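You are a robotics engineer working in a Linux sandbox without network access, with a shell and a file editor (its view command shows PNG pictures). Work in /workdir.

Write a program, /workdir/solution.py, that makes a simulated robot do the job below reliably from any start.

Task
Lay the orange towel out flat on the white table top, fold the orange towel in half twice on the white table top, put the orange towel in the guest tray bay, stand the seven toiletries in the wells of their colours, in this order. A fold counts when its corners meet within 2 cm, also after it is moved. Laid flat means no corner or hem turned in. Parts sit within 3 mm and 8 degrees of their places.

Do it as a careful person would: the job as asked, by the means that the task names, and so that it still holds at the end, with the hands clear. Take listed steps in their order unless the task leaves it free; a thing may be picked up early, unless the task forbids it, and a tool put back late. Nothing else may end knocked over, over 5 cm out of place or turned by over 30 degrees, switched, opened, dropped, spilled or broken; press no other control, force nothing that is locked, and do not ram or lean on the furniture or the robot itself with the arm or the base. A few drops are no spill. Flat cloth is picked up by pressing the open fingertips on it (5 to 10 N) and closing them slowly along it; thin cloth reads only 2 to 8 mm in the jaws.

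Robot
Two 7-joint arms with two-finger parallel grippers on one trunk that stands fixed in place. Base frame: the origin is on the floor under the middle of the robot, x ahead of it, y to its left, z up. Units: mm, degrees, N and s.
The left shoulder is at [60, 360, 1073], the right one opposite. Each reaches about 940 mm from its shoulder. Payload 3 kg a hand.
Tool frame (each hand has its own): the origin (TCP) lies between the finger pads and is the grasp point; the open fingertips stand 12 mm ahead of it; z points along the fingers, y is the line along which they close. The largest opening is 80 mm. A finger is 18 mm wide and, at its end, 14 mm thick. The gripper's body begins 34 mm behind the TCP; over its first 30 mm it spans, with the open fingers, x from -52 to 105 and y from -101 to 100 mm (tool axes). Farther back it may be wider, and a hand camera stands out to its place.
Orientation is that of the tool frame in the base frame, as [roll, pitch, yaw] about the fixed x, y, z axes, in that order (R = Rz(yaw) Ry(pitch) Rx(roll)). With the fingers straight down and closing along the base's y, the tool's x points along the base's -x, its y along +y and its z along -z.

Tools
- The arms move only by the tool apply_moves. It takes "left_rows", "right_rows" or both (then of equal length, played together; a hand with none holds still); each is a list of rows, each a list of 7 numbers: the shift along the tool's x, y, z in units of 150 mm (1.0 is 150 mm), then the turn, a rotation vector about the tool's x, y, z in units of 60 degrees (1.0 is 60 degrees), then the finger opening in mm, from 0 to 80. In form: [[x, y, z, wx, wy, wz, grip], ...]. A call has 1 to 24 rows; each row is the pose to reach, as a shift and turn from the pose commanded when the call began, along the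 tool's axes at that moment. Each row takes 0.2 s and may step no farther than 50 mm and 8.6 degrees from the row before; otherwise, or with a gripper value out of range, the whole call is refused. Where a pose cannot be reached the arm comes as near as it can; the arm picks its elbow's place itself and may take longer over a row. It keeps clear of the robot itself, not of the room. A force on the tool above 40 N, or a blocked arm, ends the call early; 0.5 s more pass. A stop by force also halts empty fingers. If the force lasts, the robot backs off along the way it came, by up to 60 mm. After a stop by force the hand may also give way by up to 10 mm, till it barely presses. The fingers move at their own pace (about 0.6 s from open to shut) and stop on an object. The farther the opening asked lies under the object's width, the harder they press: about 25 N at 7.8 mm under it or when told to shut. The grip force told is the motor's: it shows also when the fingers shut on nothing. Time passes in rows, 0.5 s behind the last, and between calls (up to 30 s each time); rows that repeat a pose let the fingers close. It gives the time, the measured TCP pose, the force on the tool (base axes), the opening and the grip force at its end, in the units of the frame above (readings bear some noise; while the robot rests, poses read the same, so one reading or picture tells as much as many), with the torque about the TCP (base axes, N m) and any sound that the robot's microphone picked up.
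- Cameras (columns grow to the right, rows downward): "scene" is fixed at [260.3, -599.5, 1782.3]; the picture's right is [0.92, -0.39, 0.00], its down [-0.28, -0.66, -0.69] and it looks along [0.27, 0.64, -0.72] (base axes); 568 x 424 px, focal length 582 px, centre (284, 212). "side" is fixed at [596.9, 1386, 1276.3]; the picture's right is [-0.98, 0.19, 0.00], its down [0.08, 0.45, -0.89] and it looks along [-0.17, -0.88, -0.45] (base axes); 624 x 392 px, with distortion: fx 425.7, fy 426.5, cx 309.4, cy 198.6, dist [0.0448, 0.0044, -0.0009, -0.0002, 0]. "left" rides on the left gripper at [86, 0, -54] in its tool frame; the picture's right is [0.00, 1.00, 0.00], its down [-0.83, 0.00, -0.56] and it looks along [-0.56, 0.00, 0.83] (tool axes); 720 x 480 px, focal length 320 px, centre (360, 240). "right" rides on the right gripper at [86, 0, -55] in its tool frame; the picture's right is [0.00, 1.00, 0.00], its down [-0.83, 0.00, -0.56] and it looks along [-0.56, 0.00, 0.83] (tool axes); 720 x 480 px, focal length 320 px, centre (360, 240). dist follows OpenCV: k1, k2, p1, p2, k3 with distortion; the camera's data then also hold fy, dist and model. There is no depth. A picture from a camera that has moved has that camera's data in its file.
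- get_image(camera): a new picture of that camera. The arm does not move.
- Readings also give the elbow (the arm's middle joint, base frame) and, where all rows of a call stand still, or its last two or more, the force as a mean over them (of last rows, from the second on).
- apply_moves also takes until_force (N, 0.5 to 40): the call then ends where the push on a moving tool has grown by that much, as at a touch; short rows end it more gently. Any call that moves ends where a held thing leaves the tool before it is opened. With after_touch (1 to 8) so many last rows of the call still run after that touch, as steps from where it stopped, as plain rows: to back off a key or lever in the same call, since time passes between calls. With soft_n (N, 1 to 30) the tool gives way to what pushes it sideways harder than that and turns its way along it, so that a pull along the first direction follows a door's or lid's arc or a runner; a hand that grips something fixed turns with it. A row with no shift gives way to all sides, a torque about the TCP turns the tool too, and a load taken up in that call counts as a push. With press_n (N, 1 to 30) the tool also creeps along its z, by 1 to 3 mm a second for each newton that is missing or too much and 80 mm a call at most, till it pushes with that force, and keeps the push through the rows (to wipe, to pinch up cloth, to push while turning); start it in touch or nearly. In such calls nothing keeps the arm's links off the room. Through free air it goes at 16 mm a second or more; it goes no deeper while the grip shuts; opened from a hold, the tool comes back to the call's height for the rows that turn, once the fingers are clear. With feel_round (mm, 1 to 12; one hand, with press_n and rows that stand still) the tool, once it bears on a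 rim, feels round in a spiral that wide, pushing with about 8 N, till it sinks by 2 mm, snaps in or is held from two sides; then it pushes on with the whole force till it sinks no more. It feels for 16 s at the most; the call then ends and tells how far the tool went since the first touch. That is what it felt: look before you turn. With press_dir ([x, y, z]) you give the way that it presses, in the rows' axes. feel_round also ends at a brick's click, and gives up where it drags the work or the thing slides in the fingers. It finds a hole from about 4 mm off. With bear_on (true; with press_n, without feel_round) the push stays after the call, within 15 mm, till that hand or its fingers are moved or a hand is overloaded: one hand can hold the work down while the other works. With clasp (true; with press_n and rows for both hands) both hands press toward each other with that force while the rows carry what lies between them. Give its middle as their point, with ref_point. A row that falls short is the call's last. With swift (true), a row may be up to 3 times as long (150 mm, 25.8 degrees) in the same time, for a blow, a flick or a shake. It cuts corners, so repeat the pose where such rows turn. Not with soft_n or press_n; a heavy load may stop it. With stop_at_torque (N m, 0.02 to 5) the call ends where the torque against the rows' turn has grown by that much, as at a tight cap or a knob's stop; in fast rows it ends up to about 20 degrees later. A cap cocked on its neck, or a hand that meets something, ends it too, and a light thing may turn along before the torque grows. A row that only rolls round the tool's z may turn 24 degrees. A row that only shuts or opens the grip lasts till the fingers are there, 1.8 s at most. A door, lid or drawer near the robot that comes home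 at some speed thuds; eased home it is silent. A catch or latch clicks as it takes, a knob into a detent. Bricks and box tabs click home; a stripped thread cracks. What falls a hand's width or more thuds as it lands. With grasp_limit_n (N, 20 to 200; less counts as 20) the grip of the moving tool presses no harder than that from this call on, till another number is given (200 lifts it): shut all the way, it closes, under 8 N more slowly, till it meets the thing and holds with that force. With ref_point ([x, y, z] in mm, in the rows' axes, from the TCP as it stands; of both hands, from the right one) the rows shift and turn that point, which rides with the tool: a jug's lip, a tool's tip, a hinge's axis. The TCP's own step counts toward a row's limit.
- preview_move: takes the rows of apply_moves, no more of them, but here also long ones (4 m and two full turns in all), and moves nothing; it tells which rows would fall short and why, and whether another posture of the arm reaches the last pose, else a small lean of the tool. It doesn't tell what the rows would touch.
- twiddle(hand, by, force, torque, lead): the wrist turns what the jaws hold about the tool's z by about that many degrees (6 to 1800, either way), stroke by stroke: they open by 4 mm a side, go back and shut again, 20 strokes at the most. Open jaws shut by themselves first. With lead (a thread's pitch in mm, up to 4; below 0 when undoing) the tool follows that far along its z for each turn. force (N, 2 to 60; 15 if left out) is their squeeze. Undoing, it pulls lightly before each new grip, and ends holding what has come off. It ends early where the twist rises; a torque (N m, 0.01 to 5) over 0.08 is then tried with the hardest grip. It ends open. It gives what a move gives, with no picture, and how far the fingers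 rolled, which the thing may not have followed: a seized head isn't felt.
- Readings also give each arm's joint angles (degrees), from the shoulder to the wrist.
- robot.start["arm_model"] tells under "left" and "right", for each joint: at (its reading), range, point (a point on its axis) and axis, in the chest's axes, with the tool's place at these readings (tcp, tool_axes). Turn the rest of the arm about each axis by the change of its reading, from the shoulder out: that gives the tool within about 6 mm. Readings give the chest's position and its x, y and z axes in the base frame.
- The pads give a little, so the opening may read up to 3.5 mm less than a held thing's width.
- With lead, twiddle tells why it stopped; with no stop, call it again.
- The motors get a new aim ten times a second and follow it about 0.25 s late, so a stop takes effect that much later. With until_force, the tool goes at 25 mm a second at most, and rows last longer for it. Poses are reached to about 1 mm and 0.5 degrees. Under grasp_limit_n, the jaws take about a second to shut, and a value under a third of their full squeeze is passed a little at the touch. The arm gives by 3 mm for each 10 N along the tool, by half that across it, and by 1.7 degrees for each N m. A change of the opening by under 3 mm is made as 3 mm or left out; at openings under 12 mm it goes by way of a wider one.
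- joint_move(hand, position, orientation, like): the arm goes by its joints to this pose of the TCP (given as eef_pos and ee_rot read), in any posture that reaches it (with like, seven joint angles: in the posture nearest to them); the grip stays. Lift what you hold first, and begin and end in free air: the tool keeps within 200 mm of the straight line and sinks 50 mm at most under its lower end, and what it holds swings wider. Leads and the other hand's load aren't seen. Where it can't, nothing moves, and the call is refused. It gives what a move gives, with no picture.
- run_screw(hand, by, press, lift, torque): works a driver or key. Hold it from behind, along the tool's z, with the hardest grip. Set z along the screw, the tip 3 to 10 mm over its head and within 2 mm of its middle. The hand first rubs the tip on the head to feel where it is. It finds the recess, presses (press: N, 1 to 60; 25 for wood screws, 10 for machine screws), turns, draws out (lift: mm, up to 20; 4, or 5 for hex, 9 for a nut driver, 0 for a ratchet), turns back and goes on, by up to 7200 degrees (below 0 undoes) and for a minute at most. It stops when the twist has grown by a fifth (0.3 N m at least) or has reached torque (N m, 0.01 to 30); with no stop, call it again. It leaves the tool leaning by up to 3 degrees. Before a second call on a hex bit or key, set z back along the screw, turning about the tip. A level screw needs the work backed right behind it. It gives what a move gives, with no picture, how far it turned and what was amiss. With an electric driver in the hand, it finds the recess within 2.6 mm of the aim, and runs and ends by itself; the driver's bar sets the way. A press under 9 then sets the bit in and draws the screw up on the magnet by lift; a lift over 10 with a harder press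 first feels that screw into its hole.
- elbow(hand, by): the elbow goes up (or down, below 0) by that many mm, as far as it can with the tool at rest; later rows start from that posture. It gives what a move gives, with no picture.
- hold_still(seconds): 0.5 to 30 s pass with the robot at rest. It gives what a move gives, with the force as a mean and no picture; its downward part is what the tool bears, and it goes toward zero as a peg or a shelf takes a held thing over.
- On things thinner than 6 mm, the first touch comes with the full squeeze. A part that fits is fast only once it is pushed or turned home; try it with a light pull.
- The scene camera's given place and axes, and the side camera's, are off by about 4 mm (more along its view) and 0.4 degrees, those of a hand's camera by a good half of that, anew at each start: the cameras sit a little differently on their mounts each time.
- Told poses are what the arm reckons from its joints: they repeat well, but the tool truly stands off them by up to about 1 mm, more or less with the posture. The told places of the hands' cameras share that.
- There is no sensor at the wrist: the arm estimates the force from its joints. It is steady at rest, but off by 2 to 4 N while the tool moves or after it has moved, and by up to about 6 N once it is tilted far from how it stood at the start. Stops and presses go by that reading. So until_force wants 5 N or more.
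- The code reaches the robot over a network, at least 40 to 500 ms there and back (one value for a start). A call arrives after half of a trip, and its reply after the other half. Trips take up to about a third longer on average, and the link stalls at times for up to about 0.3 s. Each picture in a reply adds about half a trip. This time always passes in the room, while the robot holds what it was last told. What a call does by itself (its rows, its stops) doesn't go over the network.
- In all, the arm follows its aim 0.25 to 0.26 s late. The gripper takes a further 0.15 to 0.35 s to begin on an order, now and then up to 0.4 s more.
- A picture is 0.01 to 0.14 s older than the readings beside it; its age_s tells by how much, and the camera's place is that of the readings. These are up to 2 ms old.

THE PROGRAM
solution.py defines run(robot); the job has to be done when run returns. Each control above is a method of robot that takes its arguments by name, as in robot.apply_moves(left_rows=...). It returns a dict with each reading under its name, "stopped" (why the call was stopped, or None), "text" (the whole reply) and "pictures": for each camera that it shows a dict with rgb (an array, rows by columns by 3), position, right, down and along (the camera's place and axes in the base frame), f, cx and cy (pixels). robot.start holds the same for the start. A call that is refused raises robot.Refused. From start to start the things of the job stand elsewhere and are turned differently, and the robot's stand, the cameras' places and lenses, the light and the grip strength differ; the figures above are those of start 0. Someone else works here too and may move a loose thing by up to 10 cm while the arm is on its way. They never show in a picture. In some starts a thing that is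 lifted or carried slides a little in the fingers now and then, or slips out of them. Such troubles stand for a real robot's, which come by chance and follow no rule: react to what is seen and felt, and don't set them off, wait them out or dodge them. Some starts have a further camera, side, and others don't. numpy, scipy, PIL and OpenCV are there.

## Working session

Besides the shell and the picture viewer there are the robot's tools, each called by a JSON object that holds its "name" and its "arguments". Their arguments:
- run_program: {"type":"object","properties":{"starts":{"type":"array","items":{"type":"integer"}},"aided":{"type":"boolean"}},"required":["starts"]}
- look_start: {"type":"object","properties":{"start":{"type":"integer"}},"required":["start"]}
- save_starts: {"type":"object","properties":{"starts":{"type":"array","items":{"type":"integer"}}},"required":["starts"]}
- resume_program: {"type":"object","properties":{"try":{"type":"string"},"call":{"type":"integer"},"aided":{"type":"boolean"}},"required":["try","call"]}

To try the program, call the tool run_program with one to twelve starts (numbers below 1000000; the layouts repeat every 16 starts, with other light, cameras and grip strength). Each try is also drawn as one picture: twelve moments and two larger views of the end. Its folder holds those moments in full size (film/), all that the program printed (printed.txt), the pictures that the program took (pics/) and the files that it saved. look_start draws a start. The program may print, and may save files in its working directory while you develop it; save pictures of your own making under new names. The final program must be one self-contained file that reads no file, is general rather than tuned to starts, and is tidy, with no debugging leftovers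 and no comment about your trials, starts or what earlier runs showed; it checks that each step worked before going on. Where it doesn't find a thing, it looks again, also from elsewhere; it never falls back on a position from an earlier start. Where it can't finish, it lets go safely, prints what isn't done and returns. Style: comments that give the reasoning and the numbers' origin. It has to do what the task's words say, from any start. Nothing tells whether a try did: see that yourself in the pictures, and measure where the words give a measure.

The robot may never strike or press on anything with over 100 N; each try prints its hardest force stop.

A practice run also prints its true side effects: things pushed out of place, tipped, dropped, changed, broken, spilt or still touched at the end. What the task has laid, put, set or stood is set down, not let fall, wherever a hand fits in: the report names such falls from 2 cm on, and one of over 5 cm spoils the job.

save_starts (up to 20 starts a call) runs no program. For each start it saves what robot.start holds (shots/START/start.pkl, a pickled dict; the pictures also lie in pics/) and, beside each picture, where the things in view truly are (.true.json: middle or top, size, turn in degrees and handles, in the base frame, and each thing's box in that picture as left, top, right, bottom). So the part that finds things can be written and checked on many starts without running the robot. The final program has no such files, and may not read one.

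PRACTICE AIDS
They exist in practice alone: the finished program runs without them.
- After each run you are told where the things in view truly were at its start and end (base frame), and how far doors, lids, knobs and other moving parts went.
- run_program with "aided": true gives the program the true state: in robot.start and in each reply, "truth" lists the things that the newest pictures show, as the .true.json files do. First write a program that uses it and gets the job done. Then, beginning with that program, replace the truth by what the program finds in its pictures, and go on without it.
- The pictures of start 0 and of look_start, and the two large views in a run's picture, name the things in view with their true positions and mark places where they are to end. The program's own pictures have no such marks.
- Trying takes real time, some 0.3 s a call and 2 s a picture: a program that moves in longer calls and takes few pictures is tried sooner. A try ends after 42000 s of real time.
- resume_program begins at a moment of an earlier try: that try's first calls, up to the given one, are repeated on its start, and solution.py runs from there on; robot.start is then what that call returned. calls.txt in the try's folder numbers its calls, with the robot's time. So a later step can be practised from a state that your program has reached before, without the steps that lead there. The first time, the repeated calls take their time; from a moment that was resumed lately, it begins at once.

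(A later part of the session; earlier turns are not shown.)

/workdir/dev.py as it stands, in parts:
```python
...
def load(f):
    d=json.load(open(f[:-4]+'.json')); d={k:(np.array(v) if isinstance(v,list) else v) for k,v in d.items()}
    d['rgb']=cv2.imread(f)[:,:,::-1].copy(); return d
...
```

{"name": "run_program", "arguments": {"starts": [32,33,34,35,36,37,38,39,40,41,42,43], "aided": true}}

```text
start 32: the program ran to its end; ended at 306 s after 135 calls; force stops 0; side effects: none; picture: runs/027_start32/film.png
truly, at the start (base frame, mm): orange towel middle [484.0, 465.0, 763.0], its own corners [[431.0, 429.0, 743.0], [515.0, 356.0, 743.0], [553.0, 605.0, 744.0], [407.0, 439.0, 764.0]], 25% lying open; white table top top [565.0, 340.0, 740.0], turned -90.0 degrees; guest tray bay top [440.0, 82.0, 746.0], turned -90.0 degrees; green shampoo miniature middle [745.0, 290.0, 782.0], turned -40.0 degrees; yellow conditioner miniature middle [667.0, 104.0, 782.0], turned -113.0 degrees; blue shower gel miniature middle [775.0, 357.0, 777.0], turned -121.0 degrees; pink body lotion miniature middle [739.0, -56.0, 777.0], turned 66.0 degrees; purple bath foam miniature middle [757.0, 182.0, 785.0], turned 69.0 degrees; white hand wash miniature middle [750.0, 8.0, 779.0], turned 64.0 degrees; red face cream pot middle [652.0, -20.0, 765.0], turned -83.0 degrees
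truly, at the end (base frame, mm): orange towel middle [484.0, 465.0, 763.0], its own corners [[431.0, 429.0, 743.0], [515.0, 356.0, 743.0], [553.0, 605.0, 744.0], [407.0, 439.0, 764.0]], 25% lying open; white table top top [565.0, 340.0, 740.0], turned -90.0 degrees; guest tray bay top [440.0, 82.0, 746.0], turned -90.0 degrees; green shampoo miniature middle [575.0, -67.0, 788.0], turned 91.0 degrees; yellow conditioner miniature middle [531.0, -67.0, 788.0], turned -114.0 degrees; blue shower gel miniature middle [485.0, -68.0, 783.0], turned -80.0 degrees; pink body lotion miniature middle [439.0, -67.0, 783.0], turned -12.0 degrees; purple bath foam miniature middle [394.0, -67.0, 790.0], turned 99.0 degrees; white hand wash miniature middle [349.0, -68.0, 785.0], turned 24.0 degrees; red face cream pot middle [305.0, -67.0, 771.0], turned -82.0 degrees; bamboo guest tray middle [440.0, 50.0, 753.0], turned -90.0 degrees

start 33: the program ran to its end; ended at 257 s after 118 calls; force stops 0; side effects: none; picture: runs/027_start33/film.png
truly, at the start (base frame, mm): orange towel middle [577.0, 56.0, 762.0], its own corners [[526.0, 19.0, 743.0], [616.0, -50.0, 744.0], [628.0, 205.0, 744.0], [507.0, 12.0, 760.0]], 25% lying open; white table top top [665.0, -60.0, 740.0], turned -90.0 degrees; guest tray bay top [540.0, -318.0, 746.0], turned -90.0 degrees; green shampoo miniature middle [824.0, -285.0, 782.0], turned -127.0 degrees; yellow conditioner miniature middle [835.0, -74.0, 782.0], turned 84.0 degrees; blue shower gel miniature middle [728.0, -164.0, 777.0], turned 76.0 degrees; pink body lotion miniature middle [848.0, -455.0, 777.0], turned 170.0 degrees; purple bath foam miniature middle [841.0, -349.0, 785.0], turned -29.0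 degrees; white hand wash miniature middle [888.0, -296.0, 779.0], turned -32.0 degrees; red face cream pot middle [749.0, -223.0, 765.0], turned 104.0 degrees; bamboo guest tray middle [540.0, -350.0, 753.0], turned -90.0 degrees; hand towel middle [932.0, -105.0, 965.0], its own corners [[937.0, -246.0, 828.0], [944.0, 35.0, 835.0], [924.0, 27.0, 853.0], [924.0, -244.0, 859.0]], 8% lying open
truly, at the end (base frame, mm): orange towel middle [577.0, 56.0, 762.0], its own corners [[526.0, 19.0, 743.0], [616.0, -50.0, 744.0], [628.0, 205.0, 744.0], [507.0, 12.0, 760.0]], 25% lying open; white table top top [665.0, -60.0, 740.0], turned -90.0 degrees; guest tray bay top [540.0, -318.0, 746.0], turned -90.0 degrees; green shampoo miniature middle [675.0, -467.0, 788.0], turned -127.0 degrees; yellow conditioner miniature middle [631.0, -467.0, 788.0], turned 43.0 degrees; blue shower gel miniature middle [584.0, -467.0, 783.0], turned 97.0 degrees; pink body lotion miniature middle [540.0, -468.0, 783.0], turned -50.0 degrees; purple bath foam miniature middle [495.0, -468.0, 790.0], turned -109.0 degrees; white hand wash miniature middle [450.0, -467.0, 785.0], turned -2.0 degrees; red face cream pot middle [404.0, -467.0, 771.0], turned 103.0 degrees; bamboo guest tray middle [540.0, -350.0, 753.0], turned -90.0 degrees; folded pyjama top middle [587.0, 693.0, 771.0], turned -89.0 degrees; folded pyjama top middle [590.0, 698.0, 750.0], turned -91.0 degrees

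start 34: the program ran to its end; ended at 272 s after 136 calls; force stops 0; side effects: none; picture: runs/027_start34/film.png
truly, at the start (base frame, mm): orange towel middle [484.0, 142.0, 763.0], its own corners [[437.0, 98.0, 743.0], [525.0, 34.0, 745.0], [534.0, 290.0, 744.0], [413.0, 103.0, 769.0]], 25% lying open; white table top top [565.0, 40.0, 740.0], turned -90.0 degrees; guest tray bay top [440.0, -218.0, 746.0], turned -90.0 degrees; green shampoo miniature middle [712.0, 6.0, 782.0], turned -133.0 degrees; yellow conditioner miniature middle [801.0, -186.0, 782.0], turned 49.0 degrees; blue shower gel miniature middle [690.0, -220.0, 777.0], turned 156.0 degrees; pink body lotion miniature middle [605.0, -490.0, 777.0], turned 99.0 degrees; purple bath foam miniature middle [830.0, -397.0, 785.0], turned -3.0 degrees; white hand wash miniature middle [547.0, -37.0, 779.0], turned -98.0 degrees; red face cream pot middle [719.0, -88.0, 765.0], turned -110.0 degrees; hand towel middle [832.0, -6.0, 965.0], its own corners [[837.0, -146.0, 828.0], [844.0, 135.0, 835.0], [824.0, 127.0, 853.0], [824.0, -144.0, 859.0]], 8% lying open
truly, at the end (base frame, mm): orange towel middle [484.0, 142.0, 763.0], its own corners [[437.0, 98.0, 743.0], [525.0, 34.0, 745.0], [534.0, 290.0, 744.0], [413.0, 103.0, 769.0]], 25% lying open; white table top top [565.0, 40.0, 740.0], turned -90.0 degrees; guest tray bay top [454.0, -400.0, 746.0], turned -71.0 degrees; green shampoo miniature middle [630.0, -498.0, 788.0], turned -115.0 degrees; yellow conditioner miniature middle [587.0, -512.0, 788.0], turned 0.0 degrees; blue shower gel miniature middle [544.0, -527.0, 783.0], turned -146.0 degrees; pink body lotion miniature middle [502.0, -542.0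, 783.0], turned 118.0 degrees; purple bath foam miniature middle [460.0, -556.0, 790.0], turned -23.0 degrees; white hand wash miniature middle [417.0, -571.0, 785.0], turned -118.0 degrees; red face cream pot middle [374.0, -586.0, 771.0], turned -111.0 degrees; bamboo guest tray middle [464.0, -430.0, 753.0], turned -71.0 degrees; folded pyjama top middle [487.0, 793.0, 771.0], turned -89.0 degrees; folded pyjama top middle [490.0, 798.0, 750.0], turned -91.0 degrees
the tray is not where it was

start 35: the program ran to its end; ended at 221 s after 104 calls; force stops 0; side effects: none; picture: runs/027_start35/film.png
truly, at the start (base frame, mm): orange towel middle [516.0, 138.0, 760.0], its own corners [[472.0, 92.0, 743.0], [566.0, 33.0, 743.0], [570.0, 287.0, 744.0], [370.0, 145.0, 743.0]], 28% lying open; white table top top [665.0, -60.0, 740.0], turned -90.0 degrees; guest tray bay top [540.0, -318.0, 746.0], turned -90.0 degrees; green shampoo miniature middle [726.0, -159.0, 782.0], turned -86.0 degrees; yellow conditioner miniature middle [851.0, -419.0, 782.0], turned 165.0 degrees; blue shower gel miniature middle [804.0, -509.0, 777.0], turned 176.0 degrees; pink body lotion miniature middle [779.0, -266.0, 777.0], turned 24.0 degrees; purple bath foam miniature middle [597.0, -134.0, 785.0], turned -25.0 degrees; white hand wash miniature middle [806.0, 4.0, 779.0], turned 126.0 degrees; red face cream pot middle [760.0, -107.0, 765.0], turned -13.0 degrees; hand towel middle [932.0, -105.0, 965.0], its own corners [[937.0, -246.0, 828.0], [944.0, 35.0, 835.0], [924.0, 27.0, 853.0], [924.0, -244.0, 859.0]], 8% lying open
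truly, at the end (base frame, mm): orange towel middle [516.0, 138.0, 760.0], its own corners [[472.0, 92.0, 743.0], [566.0, 33.0, 743.0], [570.0, 287.0, 744.0], [370.0, 145.0, 743.0]], 28% lying open; white table top top [665.0, -60.0, 740.0], turned -90.0 degrees; guest tray bay top [543.0, -322.0, 746.0], turned -91.0 degrees; green shampoo miniature middle [675.0, -474.0, 788.0], turned -97.0 degrees; yellow conditioner miniature middle [630.0, -474.0, 788.0], turned 125.0 degrees; blue shower gel miniature middle [586.0, -472.0, 783.0], turned -150.0 degrees; pink body lotion miniature middle [540.0, -472.0, 783.0], turned 33.0 degrees; purple bath foam miniature middle [495.0, -470.0, 790.0], turned -27.0 degrees; white hand wash miniature middle [451.0, -470.0, 785.0], turned 166.0 degrees; red face cream pot middle [405.0, -469.0, 771.0], turned -23.0 degrees; bamboo guest tray middle [542.0, -354.0, 753.0], turned -91.0 degrees; folded pyjama top middle [587.0, 693.0, 771.0], turned -89.0 degrees; folded pyjama top middle [590.0, 698.0, 750.0], turned -91.0 degrees

start 36: the program ran to its end; ended at 1054 s after 610 calls; force stops 0; side effects: none; picture: runs/027_start36/film.png
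truly, at the start (base frame, mm): orange towel middle [546.0, 115.0, 761.0], its own corners [[492.0, 69.0, 743.0], [594.0, 17.0, 743.0], [601.0, 267.0, 744.0], [427.0, 85.0, 743.0]], 27% lying open; white table top top [615.0, -10.0, 740.0], turned -90.0 degrees; guest tray bay top [490.0, -268.0, 746.0], turned -90.0 degrees; green shampoo miniature middle [695.0, -14.0, 782.0], turned -179.0 degrees; yellow conditioner miniature middle [671.0, -111.0, 782.0], turned 55.0 degrees; blue shower gel miniature middle [787.0, -310.0, 777.0], turned 160.0 degrees; pink body lotion miniature middle [589.0, -523.0, 777.0], turned 6.0 degrees; purple bath foam miniature middle [720.0, 46.0, 785.0], turned 2.0 degrees; white hand wash miniature middle [787.0, 59.0, 779.0], turned -153.0 degrees; red face cream pot middle [775.0, -203.0, 765.0], turned -80.0 degrees; bamboo guest tray middle [490.0, -300.0, 753.0], turned -90.0 degrees; hand towel middle [882.0, -56.0, 965.0], its own corners [[887.0, -196.0, 828.0], [894.0, 85.0, 835.0], [874.0, 77.0, 853.0], [874.0, -194.0, 859.0]], 8% lying open
truly, at the end (base frame, mm): orange towel middle [546.0, 115.0, 761.0], its own corners [[492.0, 69.0, 743.0], [595.0, 18.0, 743.0], [601.0, 267.0, 744.0], [427.0, 85.0, 743.0]], 27% lying open; white table top top [615.0, -10.0, 740.0], turned -90.0 degrees; guest tray bay top [458.0, -335.0, 746.0], turned -74.0 degrees; green shampoo miniature middle [630.0, -441.0, 788.0], turned -122.0 degrees; yellow conditioner miniature middle [587.0, -453.0, 788.0], turned 92.0 degrees; blue shower gel miniature middle [544.0, -466.0, 783.0], turned 176.0 degrees; pink body lotion miniature middle [500.0, -478.0, 783.0], turned 23.0 degrees; purple bath foam miniature middle [456.0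, -491.0, 790.0], turned -2.0 degrees; white hand wash miniature middle [414.0, -503.0, 785.0], turned -173.0 degrees; red face cream pot middle [361.0, -511.0, 779.0], turned 61.0 degrees; bamboo guest tray middle [467.0, -366.0, 753.0], turned -74.0 degrees
the tray is not where it was
the lying red bottle cannot be grasped
the lying red bottle cannot be grasped
the lying red bottle cannot be grasped
the lying red bottle cannot be grasped
the lying red bottle cannot be grasped
the lying red bottle cannot be grasped
the lying red bottle cannot be grasped
the lying red bottle cannot be grasped
the lying red bottle cannot be grasped
the lying red bottle cannot be grasped
the lying red bottle cannot be grasped
the lying red bottle cannot be grasped
the lying red bottle cannot be grasped
the lying red bottle cannot be grasped
the lying red bottle cannot be grasped
the lying red bottle cannot be grasped
the lying red bottle cannot be grasped
the lying red bottle cannot be grasped
the lying red bottle cannot be grasped
the lying red bottle cannot be grasped
the lying red bottle cannot be grasped
FAIL Trouble('not every toiletry stands in its well')

start 37: the program ran to its end; ended at 282 s after 140 calls; force stops 0; side effects: none; picture: runs/027_start37/film.png
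truly, at the start (base frame, mm): orange towel middle [497.0, 103.0, 764.0], its own corners [[428.0, 78.0, 743.0], [514.0, -4.0, 743.0], [567.0, 233.0, 743.0], [391.0, 95.0, 743.0]], 24% lying open; white table top top [565.0, 40.0, 740.0], turned -90.0 degrees; guest tray bay top [440.0, -218.0, 746.0], turned -90.0 degrees; green shampoo miniature middle [753.0, -338.0, 782.0], turned -30.0 degrees; yellow conditioner miniature middle [803.0, -104.0, 782.0], turned -153.0 degrees; blue shower gel miniature middle [732.0, 40.0, 777.0], turned 66.0 degrees; pink body lotion miniature middle [702.0, -224.0, 777.0], turned -154.0 degrees; purple bath foam miniature middle [773.0, -182.0, 785.0], turned -51.0 degrees; white hand wash miniature middle [596.0, -59.0, 779.0], turned -47.0 degrees; red face cream pot middle [818.0, -257.0, 765.0], turned 159.0 degrees; bamboo guest tray middle [440.0, -250.0, 753.0], turned -90.0 degrees; hand towel middle [832.0, -6.0, 965.0], its own corners [[837.0, -146.0, 828.0], [844.0, 134.0, 835.0], [824.0, 126.0, 853.0], [824.0, -144.0, 859.0]], 8% lying open
truly, at the end (base frame, mm): orange towel middle [497.0, 103.0, 764.0], its own corners [[428.0, 78.0, 743.0], [514.0, -4.0, 743.0], [567.0, 233.0, 743.0], [391.0, 95.0, 743.0]], 24% lying open; white table top top [565.0, 40.0, 740.0], turned -90.0 degrees; guest tray bay top [452.0, -385.0, 746.0], turned -72.0 degrees; green shampoo miniature middle [626.0, -487.0, 788.0], turned -40.0 degrees; yellow conditioner miniature middle [803.0, -104.0, 782.0], turned -153.0 degrees; blue shower gel miniature middle [540.0, -514.0, 783.0], turned 45.0 degrees; pink body lotion miniature middle [498.0, -528.0, 783.0], turned -146.0 degrees; purple bath foam miniature middle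 [455.0, -542.0, 790.0], turned -82.0 degrees; white hand wash miniature middle [412.0, -555.0, 785.0], turned -51.0 degrees; red face cream pot middle [369.0, -570.0, 771.0], turned 159.0 degrees; bamboo guest tray middle [462.0, -415.0, 753.0], turned -72.0 degrees; folded pyjama top middle [487.0, 793.0, 771.0], turned -89.0 degrees; folded pyjama top middle [490.0, 797.0, 750.0], turned -91.0 degrees; hand towel middle [832.0, -6.0, 965.0], its own corners [[837.0, -146.0, 828.0], [844.0, 134.0, 835.0], [824.0, 126.0, 853.0], [824.0, -144.0, 859.0]], 8% lying open
the tray is not where it was
the arm fell short of its aim
the arm fell short of its aim
the arm fell short of its aim
the arm fell short of its aim
the arm fell short of its aim
the arm fell short of its aim
the arm fell short of its aim
the arm fell short of its aim
the arm fell short of its aim
the arm fell short of its aim
the arm fell short of its aim
the arm fell short of its aim
the arm fell short of its aim
the arm fell short of its aim
the arm fell short of its aim
the arm fell short of its aim
the arm fell short of its aim
the arm fell short of its aim
the arm fell short of its aim
the arm fell short of its aim
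the arm fell short of its aim
the arm fell short of its aim
the arm fell short of its aim
FAIL Trouble('not every toiletry stands in its well')

start 38: the program ran to its end; ended at 256 s after 127 calls; force stops 1, the hardest at 40 N; side effects: none; picture: runs/027_start38/film.png
truly, at the start (base frame, mm): orange towel middle [567.0, 155.0, 758.0], its own corners [[503.0, 119.0, 743.0], [579.0, 35.0, 743.0], [664.0, 288.0, 744.0], [428.0, 244.0, 744.0]], 32% lying open; white table top top [665.0, -60.0, 740.0], turned -90.0 degrees; guest tray bay top [540.0, -318.0, 746.0], turned -90.0 degrees; green shampoo miniature middle [929.0, -421.0, 782.0], turned -33.0 degrees; yellow conditioner miniature middle [826.0, -351.0, 782.0], turned 142.0 degrees; blue shower gel miniature middle [820.0, -219.0, 777.0], turned -80.0 degrees; pink body lotion miniature middle [745.0, -366.0, 777.0], turned 168.0 degrees; purple bath foam miniature middle [738.0, -484.0, 785.0], turned -38.0 degrees; white hand wash miniature middle [706.0, -134.0, 779.0], turned -15.0 degrees; red face cream pot middle [831.0, -423.0, 765.0], turned 140.0 degrees; bamboo guest tray middle [540.0, -350.0, 753.0], turned -90.0 degrees
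truly, at the end (base frame, mm): orange towel middle [567.0, 155.0, 758.0], its own corners [[503.0, 119.0, 743.0], [579.0, 35.0, 743.0], [664.0, 288.0, 744.0], [428.0, 244.0, 744.0]], 32% lying open; white table top top [665.0, -60.0, 740.0], turned -90.0 degrees; guest tray bay top [540.0, -318.0, 746.0], turned -90.0 degrees; green shampoo miniature middle [675.0, -467.0, 788.0], turned -84.0 degrees; yellow conditioner miniature middle [630.0, -467.0, 788.0], turned 142.0 degrees; blue shower gel miniature middle [585.0, -467.0, 783.0], turned -40.0 degrees; pink body lotion miniature middle [539.0, -467.0, 783.0], turned 138.0 degrees; purple bath foam miniature middle [494.0, -468.0, 790.0], turned -38.0 degrees; white hand wash miniature middle [451.0, -468.0, 785.0], turned -54.0 degrees; red face cream pot middle [405.0, -467.0, 771.0], turned 140.0 degrees; bamboo guest tray middle [540.0, -350.0, 753.0], turned -90.0 degrees; folded pyjama top middle [587.0, 693.0, 771.0], turned -89.0 degrees; folded pyjama top middle [590.0, 698.0, 750.0], turned -91.0 degrees
the tray is not where it was

start 39: the program ran to its end; ended at 443 s after 233 calls; force stops 0; side effects: gt body lotion is still touched; picture: runs/027_start39/film.png
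truly, at the start (base frame, mm): orange towel middle [614.0, 132.0, 762.0], its own corners [[567.0, 91.0, 743.0], [654.0, 28.0, 746.0], [674.0, 274.0, 744.0], [499.0, 113.0, 747.0]], 25% lying open; white table top top [665.0, 40.0, 740.0], turned -90.0 degrees; guest tray bay top [540.0, -218.0, 746.0], turned -90.0 degrees; green shampoo miniature middle [776.0, -479.0, 782.0], turned 21.0 degrees; yellow conditioner miniature middle [830.0, -80.0, 782.0], turned -157.0 degrees; blue shower gel miniature middle [708.0, -464.0, 777.0], turned -96.0 degrees; pink body lotion miniature middle [887.0, -230.0, 777.0], turned -93.0 degrees; purple bath foam miniature middle [627.0, -34.0, 785.0], turned -129.0 degrees; white hand wash miniature middle [833.0, -169.0, 779.0], turned 66.0 degrees; red face cream pot middle [844.0, -293.0, 765.0], turned 17.0 degrees; bamboo guest tray middle [540.0, -250.0, 753.0], turned -90.0 degrees; hand towel middle [932.0, -5.0, 965.0], its own corners [[937.0, -146.0, 828.0], [944.0, 135.0, 835.0], [924.0, 127.0, 853.0], [924.0, -144.0, 859.0]], 8% lying open
truly, at the end (base frame, mm): orange towel middle [614.0, 132.0, 762.0], its own corners [[567.0, 91.0, 743.0], [654.0, 28.0, 746.0], [674.0, 274.0, 744.0], [499.0, 113.0, 747.0]], 25% lying open; white table top top [665.0, 40.0, 740.0], turned -90.0 degrees; guest tray bay top [531.0, -263.0, 746.0], turned -81.0 degrees; green shampoo miniature middle [688.0, -389.0, 788.0], turned 30.0 degrees; yellow conditioner miniature middle [643.0, -396.0, 788.0], turned 173.0 degrees; blue shower gel miniature middle [599.0, -405.0, 783.0], turned -67.0 degrees; pink body lotion miniature middle [571.0, -474.0, 866.0], turned 6.0 degrees; purple bath foam miniature middle [510.0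, -418.0, 790.0], turned -120.0 degrees; white hand wash miniature middle [466.0, -425.0, 785.0], turned 46.0 degrees; red face cream pot middle [421.0, -432.0, 771.0], turned 16.0 degrees; bamboo guest tray middle [536.0, -295.0, 753.0], turned -81.0 degrees; folded pyjama top middle [587.0, 793.0, 771.0], turned -89.0 degrees; folded pyjama top middle [590.0, 798.0, 750.0], turned -91.0 degrees
the arm fell short of its aim
the arm fell short of its aim
the tray is not where it was
FAIL KeyError('right_eef_pos')

start 40: the program ran to its end; ended at 2552 s after 1194 calls; force stops 0; side effects: none; picture: runs/027_start40/film.png
truly, at the start (base frame, mm): orange towel middle [489.0, 142.0, 761.0], its own corners [[402.0, 111.0, 743.0], [507.0, 34.0, 743.0], [617.0, 247.0, 743.0], [377.0, 255.0, 744.0]], 28% lying open; white table top top [615.0, -60.0, 740.0], turned -90.0 degrees; guest tray bay top [490.0, -318.0, 746.0], turned -90.0 degrees; green shampoo miniature middle [695.0, -290.0, 782.0], turned 138.0 degrees; yellow conditioner miniature middle [801.0, -334.0, 782.0], turned -166.0 degrees; blue shower gel miniature middle [737.0, -470.0, 777.0], turned 0.0 degrees; pink body lotion miniature middle [712.0, -64.0, 777.0], turned 33.0 degrees; purple bath foam miniature middle [696.0, -402.0, 785.0], turned 43.0 degrees; white hand wash miniature middle [754.0, 17.0, 779.0], turned -45.0 degrees; red face cream pot middle [862.0, -495.0, 765.0], turned 133.0 degrees
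truly, at the end (base frame, mm): orange towel middle [489.0, 142.0, 761.0], its own corners [[402.0, 111.0, 743.0], [507.0, 34.0, 743.0], [617.0, 247.0, 743.0], [377.0, 255.0, 744.0]], 28% lying open; white table top top [615.0, -60.0, 740.0], turned -90.0 degrees; guest tray bay top [490.0, -318.0, 746.0], turned -90.0 degrees; green shampoo miniature middle [626.0, -467.0, 788.0], turned 137.0 degrees; yellow conditioner miniature middle [580.0, -468.0, 788.0], turned -126.0 degrees; blue shower gel miniature middle [535.0, -467.0, 783.0], turned -30.0 degrees; pink body lotion miniature middle [491.0, -468.0, 783.0], turned -17.0 degrees; purple bath foam miniature middle [445.0, -468.0, 790.0], turned 44.0 degrees; white hand wash miniature middle [754.0, 17.0, 779.0], turned -45.0 degrees; red face cream pot middle [363.0, -365.0, 763.0], turned -168.0 degrees; bamboo guest tray middle [490.0, -350.0, 753.0], turned -90.0 degrees
a bottle slipped out of the fingers
the red bottle keeps moving
the red bottle keeps moving
the red bottle keeps moving
the red bottle keeps moving
the red bottle keeps moving
the red bottle keeps moving
the red bottle keeps moving
the red bottle keeps moving
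the red bottle keeps moving
the red bottle keeps moving
the red bottle keeps moving
the red bottle keeps moving
the red bottle keeps moving
the red bottle keeps moving
the red bottle keeps moving
the red bottle keeps moving
the red bottle keeps moving
the red bottle keeps moving
the red bottle keeps moving
the red bottle keeps moving
the red bottle keeps moving
the red bottle keeps moving
the red bottle keeps moving
the red bottle keeps moving
FAIL Trouble('not every toiletry stands in its well')

start 41: the program ran to its end; ended at 572 s after 250 calls; force stops 0; side effects: none; picture: runs/027_start41/film.png
truly, at the start (base frame, mm): orange towel middle [511.0, 182.0, 760.0], its own corners [[444.0, 150.0, 743.0], [528.0, 68.0, 743.0], [594.0, 318.0, 744.0], [397.0, 205.0, 769.0]], 28% lying open; white table top top [615.0, -10.0, 740.0], turned -90.0 degrees; guest tray bay top [490.0, -268.0, 746.0], turned -90.0 degrees; green shampoo miniature middle [718.0, -147.0, 782.0], turned 12.0 degrees; yellow conditioner miniature middle [623.0, -101.0, 782.0], turned 28.0 degrees; blue shower gel miniature middle [706.0, -87.0, 777.0], turned 73.0 degrees; pink body lotion miniature middle [783.0, -281.0, 777.0], turned -7.0 degrees; purple bath foam miniature middle [753.0, -488.0, 785.0], turned 145.0 degrees; white hand wash miniature middle [695.0, -252.0, 779.0], turned -70.0 degrees; red face cream pot middle [791.0, -223.0, 765.0], turned 129.0 degrees
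truly, at the end (base frame, mm): orange towel middle [511.0, 182.0, 760.0], its own corners [[444.0, 150.0, 743.0], [528.0, 68.0, 743.0], [594.0, 318.0, 744.0], [397.0, 205.0, 769.0]], 28% lying open; white table top top [615.0, -10.0, 740.0], turned -90.0 degrees; guest tray bay top [499.0, -294.0, 746.0], turned -96.0 degrees; green shampoo miniature middle [618.0, -458.0, 788.0], turned 42.0 degrees; yellow conditioner miniature middle [573.0, -453.0, 788.0], turned 7.0 degrees; blue shower gel miniature middle [528.0, -448.0, 783.0], turned 73.0 degrees; pink body lotion miniature middle [483.0, -443.0, 783.0], turned -57.0 degrees; purple bath foam miniature middle [438.0, -438.0, 790.0], turned 139.0 degrees; white hand wash miniature middle [393.0, -433.0, 785.0], turned -69.0 degrees; red face cream pot middle [764.0, -219.0, 765.0], turned 130.0 degrees; hand towel middle [882.0, -56.0, 965.0], its own corners [[887.0, -196.0, 828.0], [894.0, 85.0, 835.0], [874.0, 77.0, 853.0], [874.0, -194.0, 859.0]], 8% lying open; folded pyjama top middle [537.0, 743.0, 771.0], turned -89.0 degrees; bamboo guest tray middle [496.0, -326.0, 753.0], turned -96.0 degrees; folded pyjama top middle [540.0, 748.0, 750.0], turned -91.0 degrees
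the tray is not where it was
FAIL Trouble('not every toiletry stands in its well')

start 42: the program ran to its end; ended at 1201 s after 601 calls; force stops 0; side effects: none; picture: runs/027_start42/film.png
truly, at the start (base frame, mm): orange towel middle [689.0, 71.0, 762.0], its own corners [[625.0, 48.0, 743.0], [682.0, -41.0, 744.0], [805.0, 195.0, 744.0], [581.0, 98.0, 763.0]], 27% lying open; white table top top [715.0, -60.0, 740.0], turned -90.0 degrees; guest tray bay top [590.0, -318.0, 746.0], turned -90.0 degrees; green shampoo miniature middle [793.0, -366.0, 782.0], turned -135.0 degrees; yellow conditioner miniature middle [883.0, -309.0, 782.0], turned 124.0 degrees; blue shower gel miniature middle [889.0, -125.0, 777.0], turned 74.0 degrees; pink body lotion miniature middle [838.0, -205.0, 777.0], turned -99.0 degrees; purple bath foam miniature middle [856.0, -439.0, 785.0], turned -33.0 degrees; white hand wash miniature middle [716.0, -174.0, 779.0], turned -153.0 degrees; red face cream pot middle [788.0, -57.0, 765.0], turned 176.0 degrees
truly, at the end (base frame, mm): orange towel middle [689.0, 71.0, 762.0], its own corners [[625.0, 48.0, 743.0], [682.0, -41.0, 744.0], [805.0, 195.0, 744.0], [581.0, 98.0, 763.0]], 27% lying open; white table top top [715.0, -60.0, 740.0], turned -90.0 degrees; guest tray bay top [636.0, -434.0, 746.0], turned -58.0 degrees; green shampoo miniature middle [830.0, -489.0, 788.0], turned -103.0 degrees; yellow conditioner miniature middle [793.0, -512.0, 788.0], turned 123.0 degrees; blue shower gel miniature middle [754.0, -536.0, 783.0], turned 63.0 degrees; pink body lotion miniature middle [794.0, -324.0, 756.0], turned -168.0 degrees; purple bath foam miniature middle [677.0, -585.0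, 790.0], turned 49.0 degrees; white hand wash miniature middle [640.0, -608.0, 785.0], turned -121.0 degrees; red face cream pot middle [630.0, -571.0, 791.0], turned 179.0 degrees; bamboo guest tray middle [653.0, -461.0, 753.0], turned -58.0 degrees; folded pyjama top middle [637.0, 693.0, 771.0], turned -89.0 degrees; folded pyjama top middle [640.0, 698.0, 750.0], turned -91.0 degrees
a bottle slipped out of the fingers
the tray is not where it was
the arm fell short of its aim
the arm fell short of its aim
the arm fell short of its aim
the arm fell short of its aim
the arm fell short of its aim
the arm fell short of its aim
the arm fell short of its aim
the arm fell short of its aim
the red bottle is not where it was
the arm fell short of its aim
the arm fell short of its aim
the arm fell short of its aim
the arm fell short of its aim
the arm fell short of its aim
the arm fell short of its aim
the arm fell short of its aim
the arm fell short of its aim
the arm fell short of its aim
the arm fell short of its aim
the arm fell short of its aim
the arm fell short of its aim
the arm fell short of its aim
the red bottle is not where it was
FAIL Trouble('not every toiletry stands in its well')

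start 43: the program ran to its end; ended at 1066 s after 610 calls; force stops 0; side effects: none; picture: runs/027_start43/film.png
truly, at the start (base frame, mm): orange towel middle [479.0, 156.0, 759.0], its own corners [[443.0, 102.0, 743.0], [538.0, 50.0, 747.0], [512.0, 309.0, 744.0], [312.0, 180.0, 744.0]], 33% lying open; white table top top [615.0, -60.0, 740.0], turned -90.0 degrees; guest tray bay top [490.0, -318.0, 746.0], turned -90.0 degrees; green shampoo miniature middle [599.0, -561.0, 782.0], turned 118.0 degrees; yellow conditioner miniature middle [744.0, -356.0, 782.0], turned 34.0 degrees; blue shower gel miniature middle [877.0, -425.0, 777.0], turned 70.0 degrees; pink body lotion miniature middle [846.0, -256.0, 777.0], turned -168.0 degrees; purple bath foam miniature middle [680.0, -150.0, 785.0], turned -50.0 degrees; white hand wash miniature middle [732.0, 16.0, 779.0], turned -22.0 degrees; red face cream pot middle [699.0, -80.0, 765.0], turned 75.0 degrees; bamboo guest tray middle [490.0, -350.0, 753.0], turned -90.0 degrees
truly, at the end (base frame, mm): orange towel middle [479.0, 156.0, 759.0], its own corners [[443.0, 102.0, 743.0], [538.0, 50.0, 747.0], [512.0, 309.0, 744.0], [312.0, 180.0, 744.0]], 33% lying open; white table top top [615.0, -60.0, 740.0], turned -90.0 degrees; guest tray bay top [496.0, -440.0, 746.0], turned -70.0 degrees; green shampoo miniature middle [673.0, -535.0, 788.0], turned -152.0 degrees; yellow conditioner miniature middle [631.0, -551.0, 788.0], turned 53.0 degrees; blue shower gel miniature middle [589.0, -566.0, 783.0], turned 60.0 degrees; pink body lotion miniature middle [547.0, -581.0, 783.0], turned 62.0 degrees; purple bath foam miniature middle [503.0, -596.0, 790.0], turned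 -29.0 degrees; white hand wash miniature middle [462.0, -611.0, 785.0], turned -23.0 degrees; red face cream pot middle [413.0, -555.0, 763.0], turned 110.0 degrees; bamboo guest tray middle [507.0, -470.0, 753.0], turned -70.0 degrees
the tray is not where it was
the red bottle is not where it was
the red bottle is not where it was
the red bottle is not where it was
the red bottle is not where it was
the red bottle is not where it was
the red bottle is not where it was
the red bottle is not where it was
the red bottle is not where it was
the red bottle is not where it was
the red bottle is not where it was
the red bottle is not where it was
the red bottle is not where it was
the red bottle is not where it was
the red bottle is not where it was
the red bottle is not where it was
the red bottle is not where it was
the red bottle is not where it was
the red bottle is not where it was
the red bottle is not where it was
the red bottle is not where it was
the red bottle is not where it was
the red bottle is not where it was
the red bottle is not where it was
FAIL Trouble('not every toiletry stands in its well')
```

```bash
cd /workdir && for s in 34 38; do echo == $s; grep -n -B12 -m1 TROUBLE runs/027_start$s/log.txt | cut -c1-210; done; echo == 37; grep -n -B8 -m2 "TROUBLE the arm" runs/027_start37/log.txt | cut -c1-330 | tail -22; echo == 39; grep -n -B6 -m1 "TROUBLE the arm" runs/027_start39/log.txt | cut -c1-330; grep -h "   short" runs/027*/log.txt | awk '{print int($2+0.5)}' | sort -n | uniq -c | tr '\n' ';'
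```

```text
== 34
85-[54] apply 1s t=104.1  L [547.8 -37.8 797.9] [-180.    0. -180.] F [-0.8 -0.4  3.4] gap 27.3 [ 31  38   9 108  -9  35  45] 
86-[55] apply 8s t=110.0  L [ 349.8 -366.8  835.8] [ 180.   -0. -180.] F [-0.8 -0.6 -0.2] gap 26.7 [ 61  62  13  56 -13  63  73] 
87-     TRUTH green shampoo miniature [630.0, -498.0, 788.0] 0
88-     TRUTH blue shower gel miniature [544.0, -527.0, 783.0] 0
89-     TRUTH pink body lotion miniature [502.0, -542.0, 783.0] 0
90-     TRUTH white hand wash miniature [355.0, -365.0, 806.0] 6
91-     TRUTH bamboo guest tray [464.0, -430.0, 753.0] 0
92-[56] apply 1s t=111.0  L [ 349.9 -366.7  835.6] [ 180.   -0. -180.] F [-0.7 -0.6 -0.2] gap 26.7 [ 61  62  13  56 -13  63  73] 
93-[57] apply 1s t=112.2  L [ 350.  -366.7  837.6] [ 180.   -0. -180.] F [-0.8 -0.1 -1. ] gap 26.7 [ 61  62  13  56 -13  63  73] 
94-     TRUTH white hand wash miniature [356.0, -365.0, 808.0] 6
95-[58] get_i 1s t=None {'camera': 'left'} 
96-   foot [2.2 1.5 0. ] 0.93 well [ 358. -359.] [8.  8.1] 0.31
97:TROUBLE the tray is not where it was
== 38
148-[91] apply 2s t=184.9  R [ 852.2 -422.2  859.4] [180. -55. -20.] F [ 0.2 -1.2 -1.4] gap 79.9 [  10   55  -25   76 -114    0  -41] 
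149-[92] get_i 1s t=None {'camera': 'right'} 
150-[93] apply 1s t=186.8  R [ 847.  -422.5  859.4] [-180.  -55.  -11.] F [ 0.  -0.4 -1.3] gap 47.9 [  -5   53   -4   73 -146    1  -30] 
151-[94] apply 3s t=191.7 {'until_force': 6} R [ 929.7 -422.8  799.5] [-180.  -55.  -10.] F [-0.6 -1.5 -2.1] gap 47.9 [  -6   78   -8   48  -70   -2 -103] 
152-[95] apply 2s t=193.5  R [ 929.8 -422.8  799.3] [-180.  -55.  -10.] F [-0.7 -1.9 -2.3] gap 27.7 [  -6   78   -8   48  -70   -2 -102] 
153-     TRUTH green shampoo miniature [928.0, -423.0, 782.0] 0
154-[96] apply 7s t=199.9  R [ 704.7 -452.1  865.5] [ 179.  -54. -102.] F [ 0.2 -0.4  0.3] gap 27.7 [-10  46  20  88 -64  85 -42] 
155-     TRUTH green shampoo miniature [705.0, -451.0, 848.0] 1
156-[97] apply 3s t=202.4  R [ 674.  -467.6  865.6] [-180.  -55. -140.] F [-0.4 -0.8 -0.1] gap 27.7 [ -9  59  16  63 -43 109 -29] 
157-     TRUTH green shampoo miniature [675.0, -467.0, 848.0] 0
158-[98] get_i 1s t=None {'camera': 'right'} 
159-   foot [0. 0. 0.] 0.29 well [ 674.7 -468. ] [ 0.9 -1. ] 0.17
160:TROUBLE the tray is not where it was
== 37
203-right_finger_gap: 69.4
204-right_gripper_force: 0.0
205-right_joint angles: [61.9, 34.9, -67.5, 127.8, -107.3, -33.0, 119.2]
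206-right_elbow: [225.0, -213.0, 1314.2]
207-right hand out of reach, approached as far as the arm can: row 11 (row 11: joint 6, 7 at its end (1 is at the shoulder); short by 33.0 mm and 1.0 degrees)
208-right joints allow a turn about the tool's z of: [0.0, -360.0]
209-chest position: [0.2, -0.2, 1073.0]
210-chest axes: [[1.0, 0.0, 0.0], [0.0, 1.0, 0.0], [0.0, 0.0, 1.0]]
211:TROUBLE the arm fell short of its aim
--
226-right_finger_gap: 80.0
227-right_gripper_force: 0.0
228-right_joint angles: [62.0, 34.5, -68.1, 128.0, -107.7, -33.1, 119.0]
229-right_elbow: [224.1, -214.8, 1315.9]
230-right hand out of reach, approached as far as the arm can: row 3 (row 3: joint 6, 7 at its end (1 is at the shoulder); short by 39.0 mm and 5.0 degrees)
231-right joints allow a turn about the tool's z of: [0.0, -360.0]
232-chest position: [0.2, -0.2, 1073.0]
233-chest axes: [[1.0, 0.0, 0.0], [0.0, 1.0, 0.0], [0.0, 0.0, 1.0]]
234:TROUBLE the arm fell short of its aim
== 39
272-right_joint angles: [-37.1, 2.4, 25.2, 168.9, -44.0, -4.0, 23.5]
273-right_elbow: [150.9, -384.9, 1385.9]
274-right hand out of reach, approached as far as the arm can: row 13 (row 13: the arm can't take that pose from this posture; short by 12.0 mm and 0.0 degrees)
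275-right joints allow a turn about the tool's z of: [160.0, -110.0]
276-chest position: [-0.1, 0.1, 1073.0]
277-chest axes: [[1.0, 0.0, 0.0], [0.0, 1.0, 0.0], [0.0, 0.0, 1.0]]
278:TROUBLE the arm fell short of its aim
     70 0;      3 1;      2 2;      1 4;      1 8;      1 10;      1 11;      1 18;      3 19;      5 20;      1 22;      1 24;      2 31;
```

```bash
cd /workdir && F='grep -v -e TRUTH -e ^left_ -e ^right_ -e ^chest -e ^time -e "^right joints"'; n=$(grep -n -m1 "TROUBLE the arm" runs/027_start37/log.txt | cut -d: -f1); head -$n runs/027_start37/log.txt | eval $F | tail -16 | cut -c1-200; echo; n=$(grep -n -m1 "TROUBLE the arm" runs/027_start39/log.txt | cut -d: -f1); head -$n runs/027_start39/log.txt | eval $F | tail -7 | cut -c1-200;  echo; n=$(grep -n -m1 "TROUBLE the arm" runs/027_start42/log.txt | cut -d: -f1); head -$n runs/027_start42/log.txt | eval $F | tail -7 | cut -c1-200; echo; grep -B3 -A3 "40 N\|force on the tool" runs/027_start38/log.txt | grep -v "as much as" | grep -B3 -A2 "above\|over " | cut -c1-260 | head -20; python3 -c "
import pickle;d=pickle.load(open('shots/0/start.pkl','rb'));m=d['arm_model'];print(m['right'])"
```

```text
[109] apply 7s t=234.0  R [ 440.9 -270.9  823.4] [-180.   22. -170.] F [ 1.6 -0.8 -1.3] gap 32.4 [ -26   14   27  148 -129    3  118] 
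[110] apply 7s t=239.1  R [ 367.7 -569.8  865.8] [-180.   22. -170.] F [ 1.2 -0.9 -0.7] gap 32.4 [ -86   15   33  142 -143  -19   82] 
[111] get_i 1s t=None {'camera': 'right'} 
   foot [-1.3 -0.5  0. ] 0.87 well [ 367.5 -570.1] [-0.8 -0.8] 0.87
[112] apply 2s t=241.2  R [ 367.6 -569.7  824.3] [-180.   22. -170.] F [ 1.3 -1.2 -0.3] gap 32.4 [ -87   23   34  142 -142  -13   77] 
[113] get_i 1s t=None {'camera': 'right'} 
   foot [-1.5 -0.8  0. ] 0.84 well [ 366.7 -570.5] [-0.7 -0.4] 0.8
[114] apply 1s t=242.9  R [ 367.9 -569.9  818.1] [-180.   22. -170.] F [ 1.2 -2.5  0.6] gap 32.4 [ -88   24   34  142 -142  -12   76] 
[115] apply 3s t=245.0 {'until_force': 5} R [ 367.4 -570.3  790.4] [-180.   22. -170.] F [ 1.4 -1.3  0.3] gap 32.4 [ -89   30   34  141 -143   -7   74] row 7 (right hand): the force on the tool change
   short -0.3
[116] apply 2s t=246.6  R [ 367.7 -570.4  791.3] [-180.   22. -170.] F [ 0.7 -1.3 -1. ] gap 44.5 [ -89   30   34  141 -143   -7   74] 
[117] apply 1s t=248.5  R [ 367.8 -569.6  881. ] [-180.   22. -170.] F [ 0.5 -0.7 -0.7] gap 44.5 [ -81   11   28  142 -140  -22   80] 
choice ('yellow', 'right', 22) []
[118] apply 3s t=253.1  R [ 553.6 -275.9  889.6] [ 180.   22. -176.] F [ 0.5 -1.4  0.4] gap 69.4 [  62   35  -68  128 -107  -33  119] 
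right hand out of reach, approached as far as the arm can: row 11 (row 11: joint 6, 7 at its end (1 is at the shoulder); short by 33.0 mm and 1.0 degrees)
TROUBLE the arm fell short of its aim

[138] apply 1s t=240.6  R [ 826.6 -293.5  859.6] [-180.   12. -180.] F [ 1.1 -0.1  0.6] gap 53.9 [-15  52  27  80 -32  43  22] 
[139] apply 3s t=244.4 {'until_force': 6} R [ 842.4 -294.2  783.2] [-180.   12. -180.] F [-0.7  0.9 -0.2] gap 53.9 [-12  63  24  71 -33  40  21] 
[140] apply 2s t=246.4  R [ 842.2 -294.1  783.3] [-180.   12. -180.] F [-0.8 -0.3  0.5] gap 32.3 [-12  63  23  71 -33  40  21] 
[141] apply 7s t=252.0  R [ 443.5 -138.   820.5] [ 180.   12. -175.] F [-0.8 -0.3  0.7] gap 32.3 [  6  14  17 149 -55   9  70] 
[142] apply 5s t=255.5  R [ 407.5 -356.5  833.8] [-179.   12. -171.] F [-1.8 -1.2 -0.5] gap 32.3 [-37   2  25 169 -44  -4  24] 
right hand out of reach, approached as far as the arm can: row 13 (row 13: the arm can't take that pose from this posture; short by 12.0 mm and 0.0 degrees)
TROUBLE the arm fell short of its aim

[161] get_i 1s t=None {'camera': 'right'} 
[162] apply 3s t=326.4  L [ 609.3  188.1 1086.8] [-180.  -14. -180.] F [ 1.7 -0.9  0. ] gap 79.9 [13 13  4 98  3 83 16] 
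[163] get_i 1s t=None {'camera': 'left'} 
choice None ['pink']
[164] apply 2s t=329.7  R [ 754.8 -446.9  930.7] [180. -26. 180.] F [-1.7  2.7 -2.9] gap 79.6 [-18  70  40  31 -36 112   2] 
right hand out of reach, approached as far as the arm can: row 6 (row 6: the arm is stretched; short by 15.0 mm and 2.0 degrees)
TROUBLE the arm fell short of its aim

{'at': [-12.47, -18.15, -2.28, 146.62, -0.95, 51.41, -14.14], 'range': [[-164.0, 164.0], [-99.0, 99.0], [-164.0, 164.0], [6.0, 174.0], [-164.0, 164.0], [-33.0, 179.0], [-209.0, 119.0]], 'point': [[60.0, -360.0, 0.0], [60.0, -360.0, 0.0], [-36.1, -338.7, 300.3], [39.7, -358.9, 326.0], [380.7, -445.7, 151.6], [380.7, -445.7, 151.6], [466.3, -467.2, 44.7]], 'axis': [[0.0, 0.0, 1.0], [0.2159, 0.9764, 0.0], [-0.3041, 0.0673, 0.9503], [0.2527, 0.9675, 0.0124], [0.7593, -0.1903, -0.6223], [0.2427, 0.9701, -0.0006], [0.0016, -0.001, -1.0]], 'slides': [False, False, False, False, False, False, False], 'tcp': [466.4, -467.3, -55.3], 'tool_axes': [[-1.0, -0.0017, -0.0016], [-0.0017, 1.0, -0.001], [0.0016, -0.001, -1.0]]}
```

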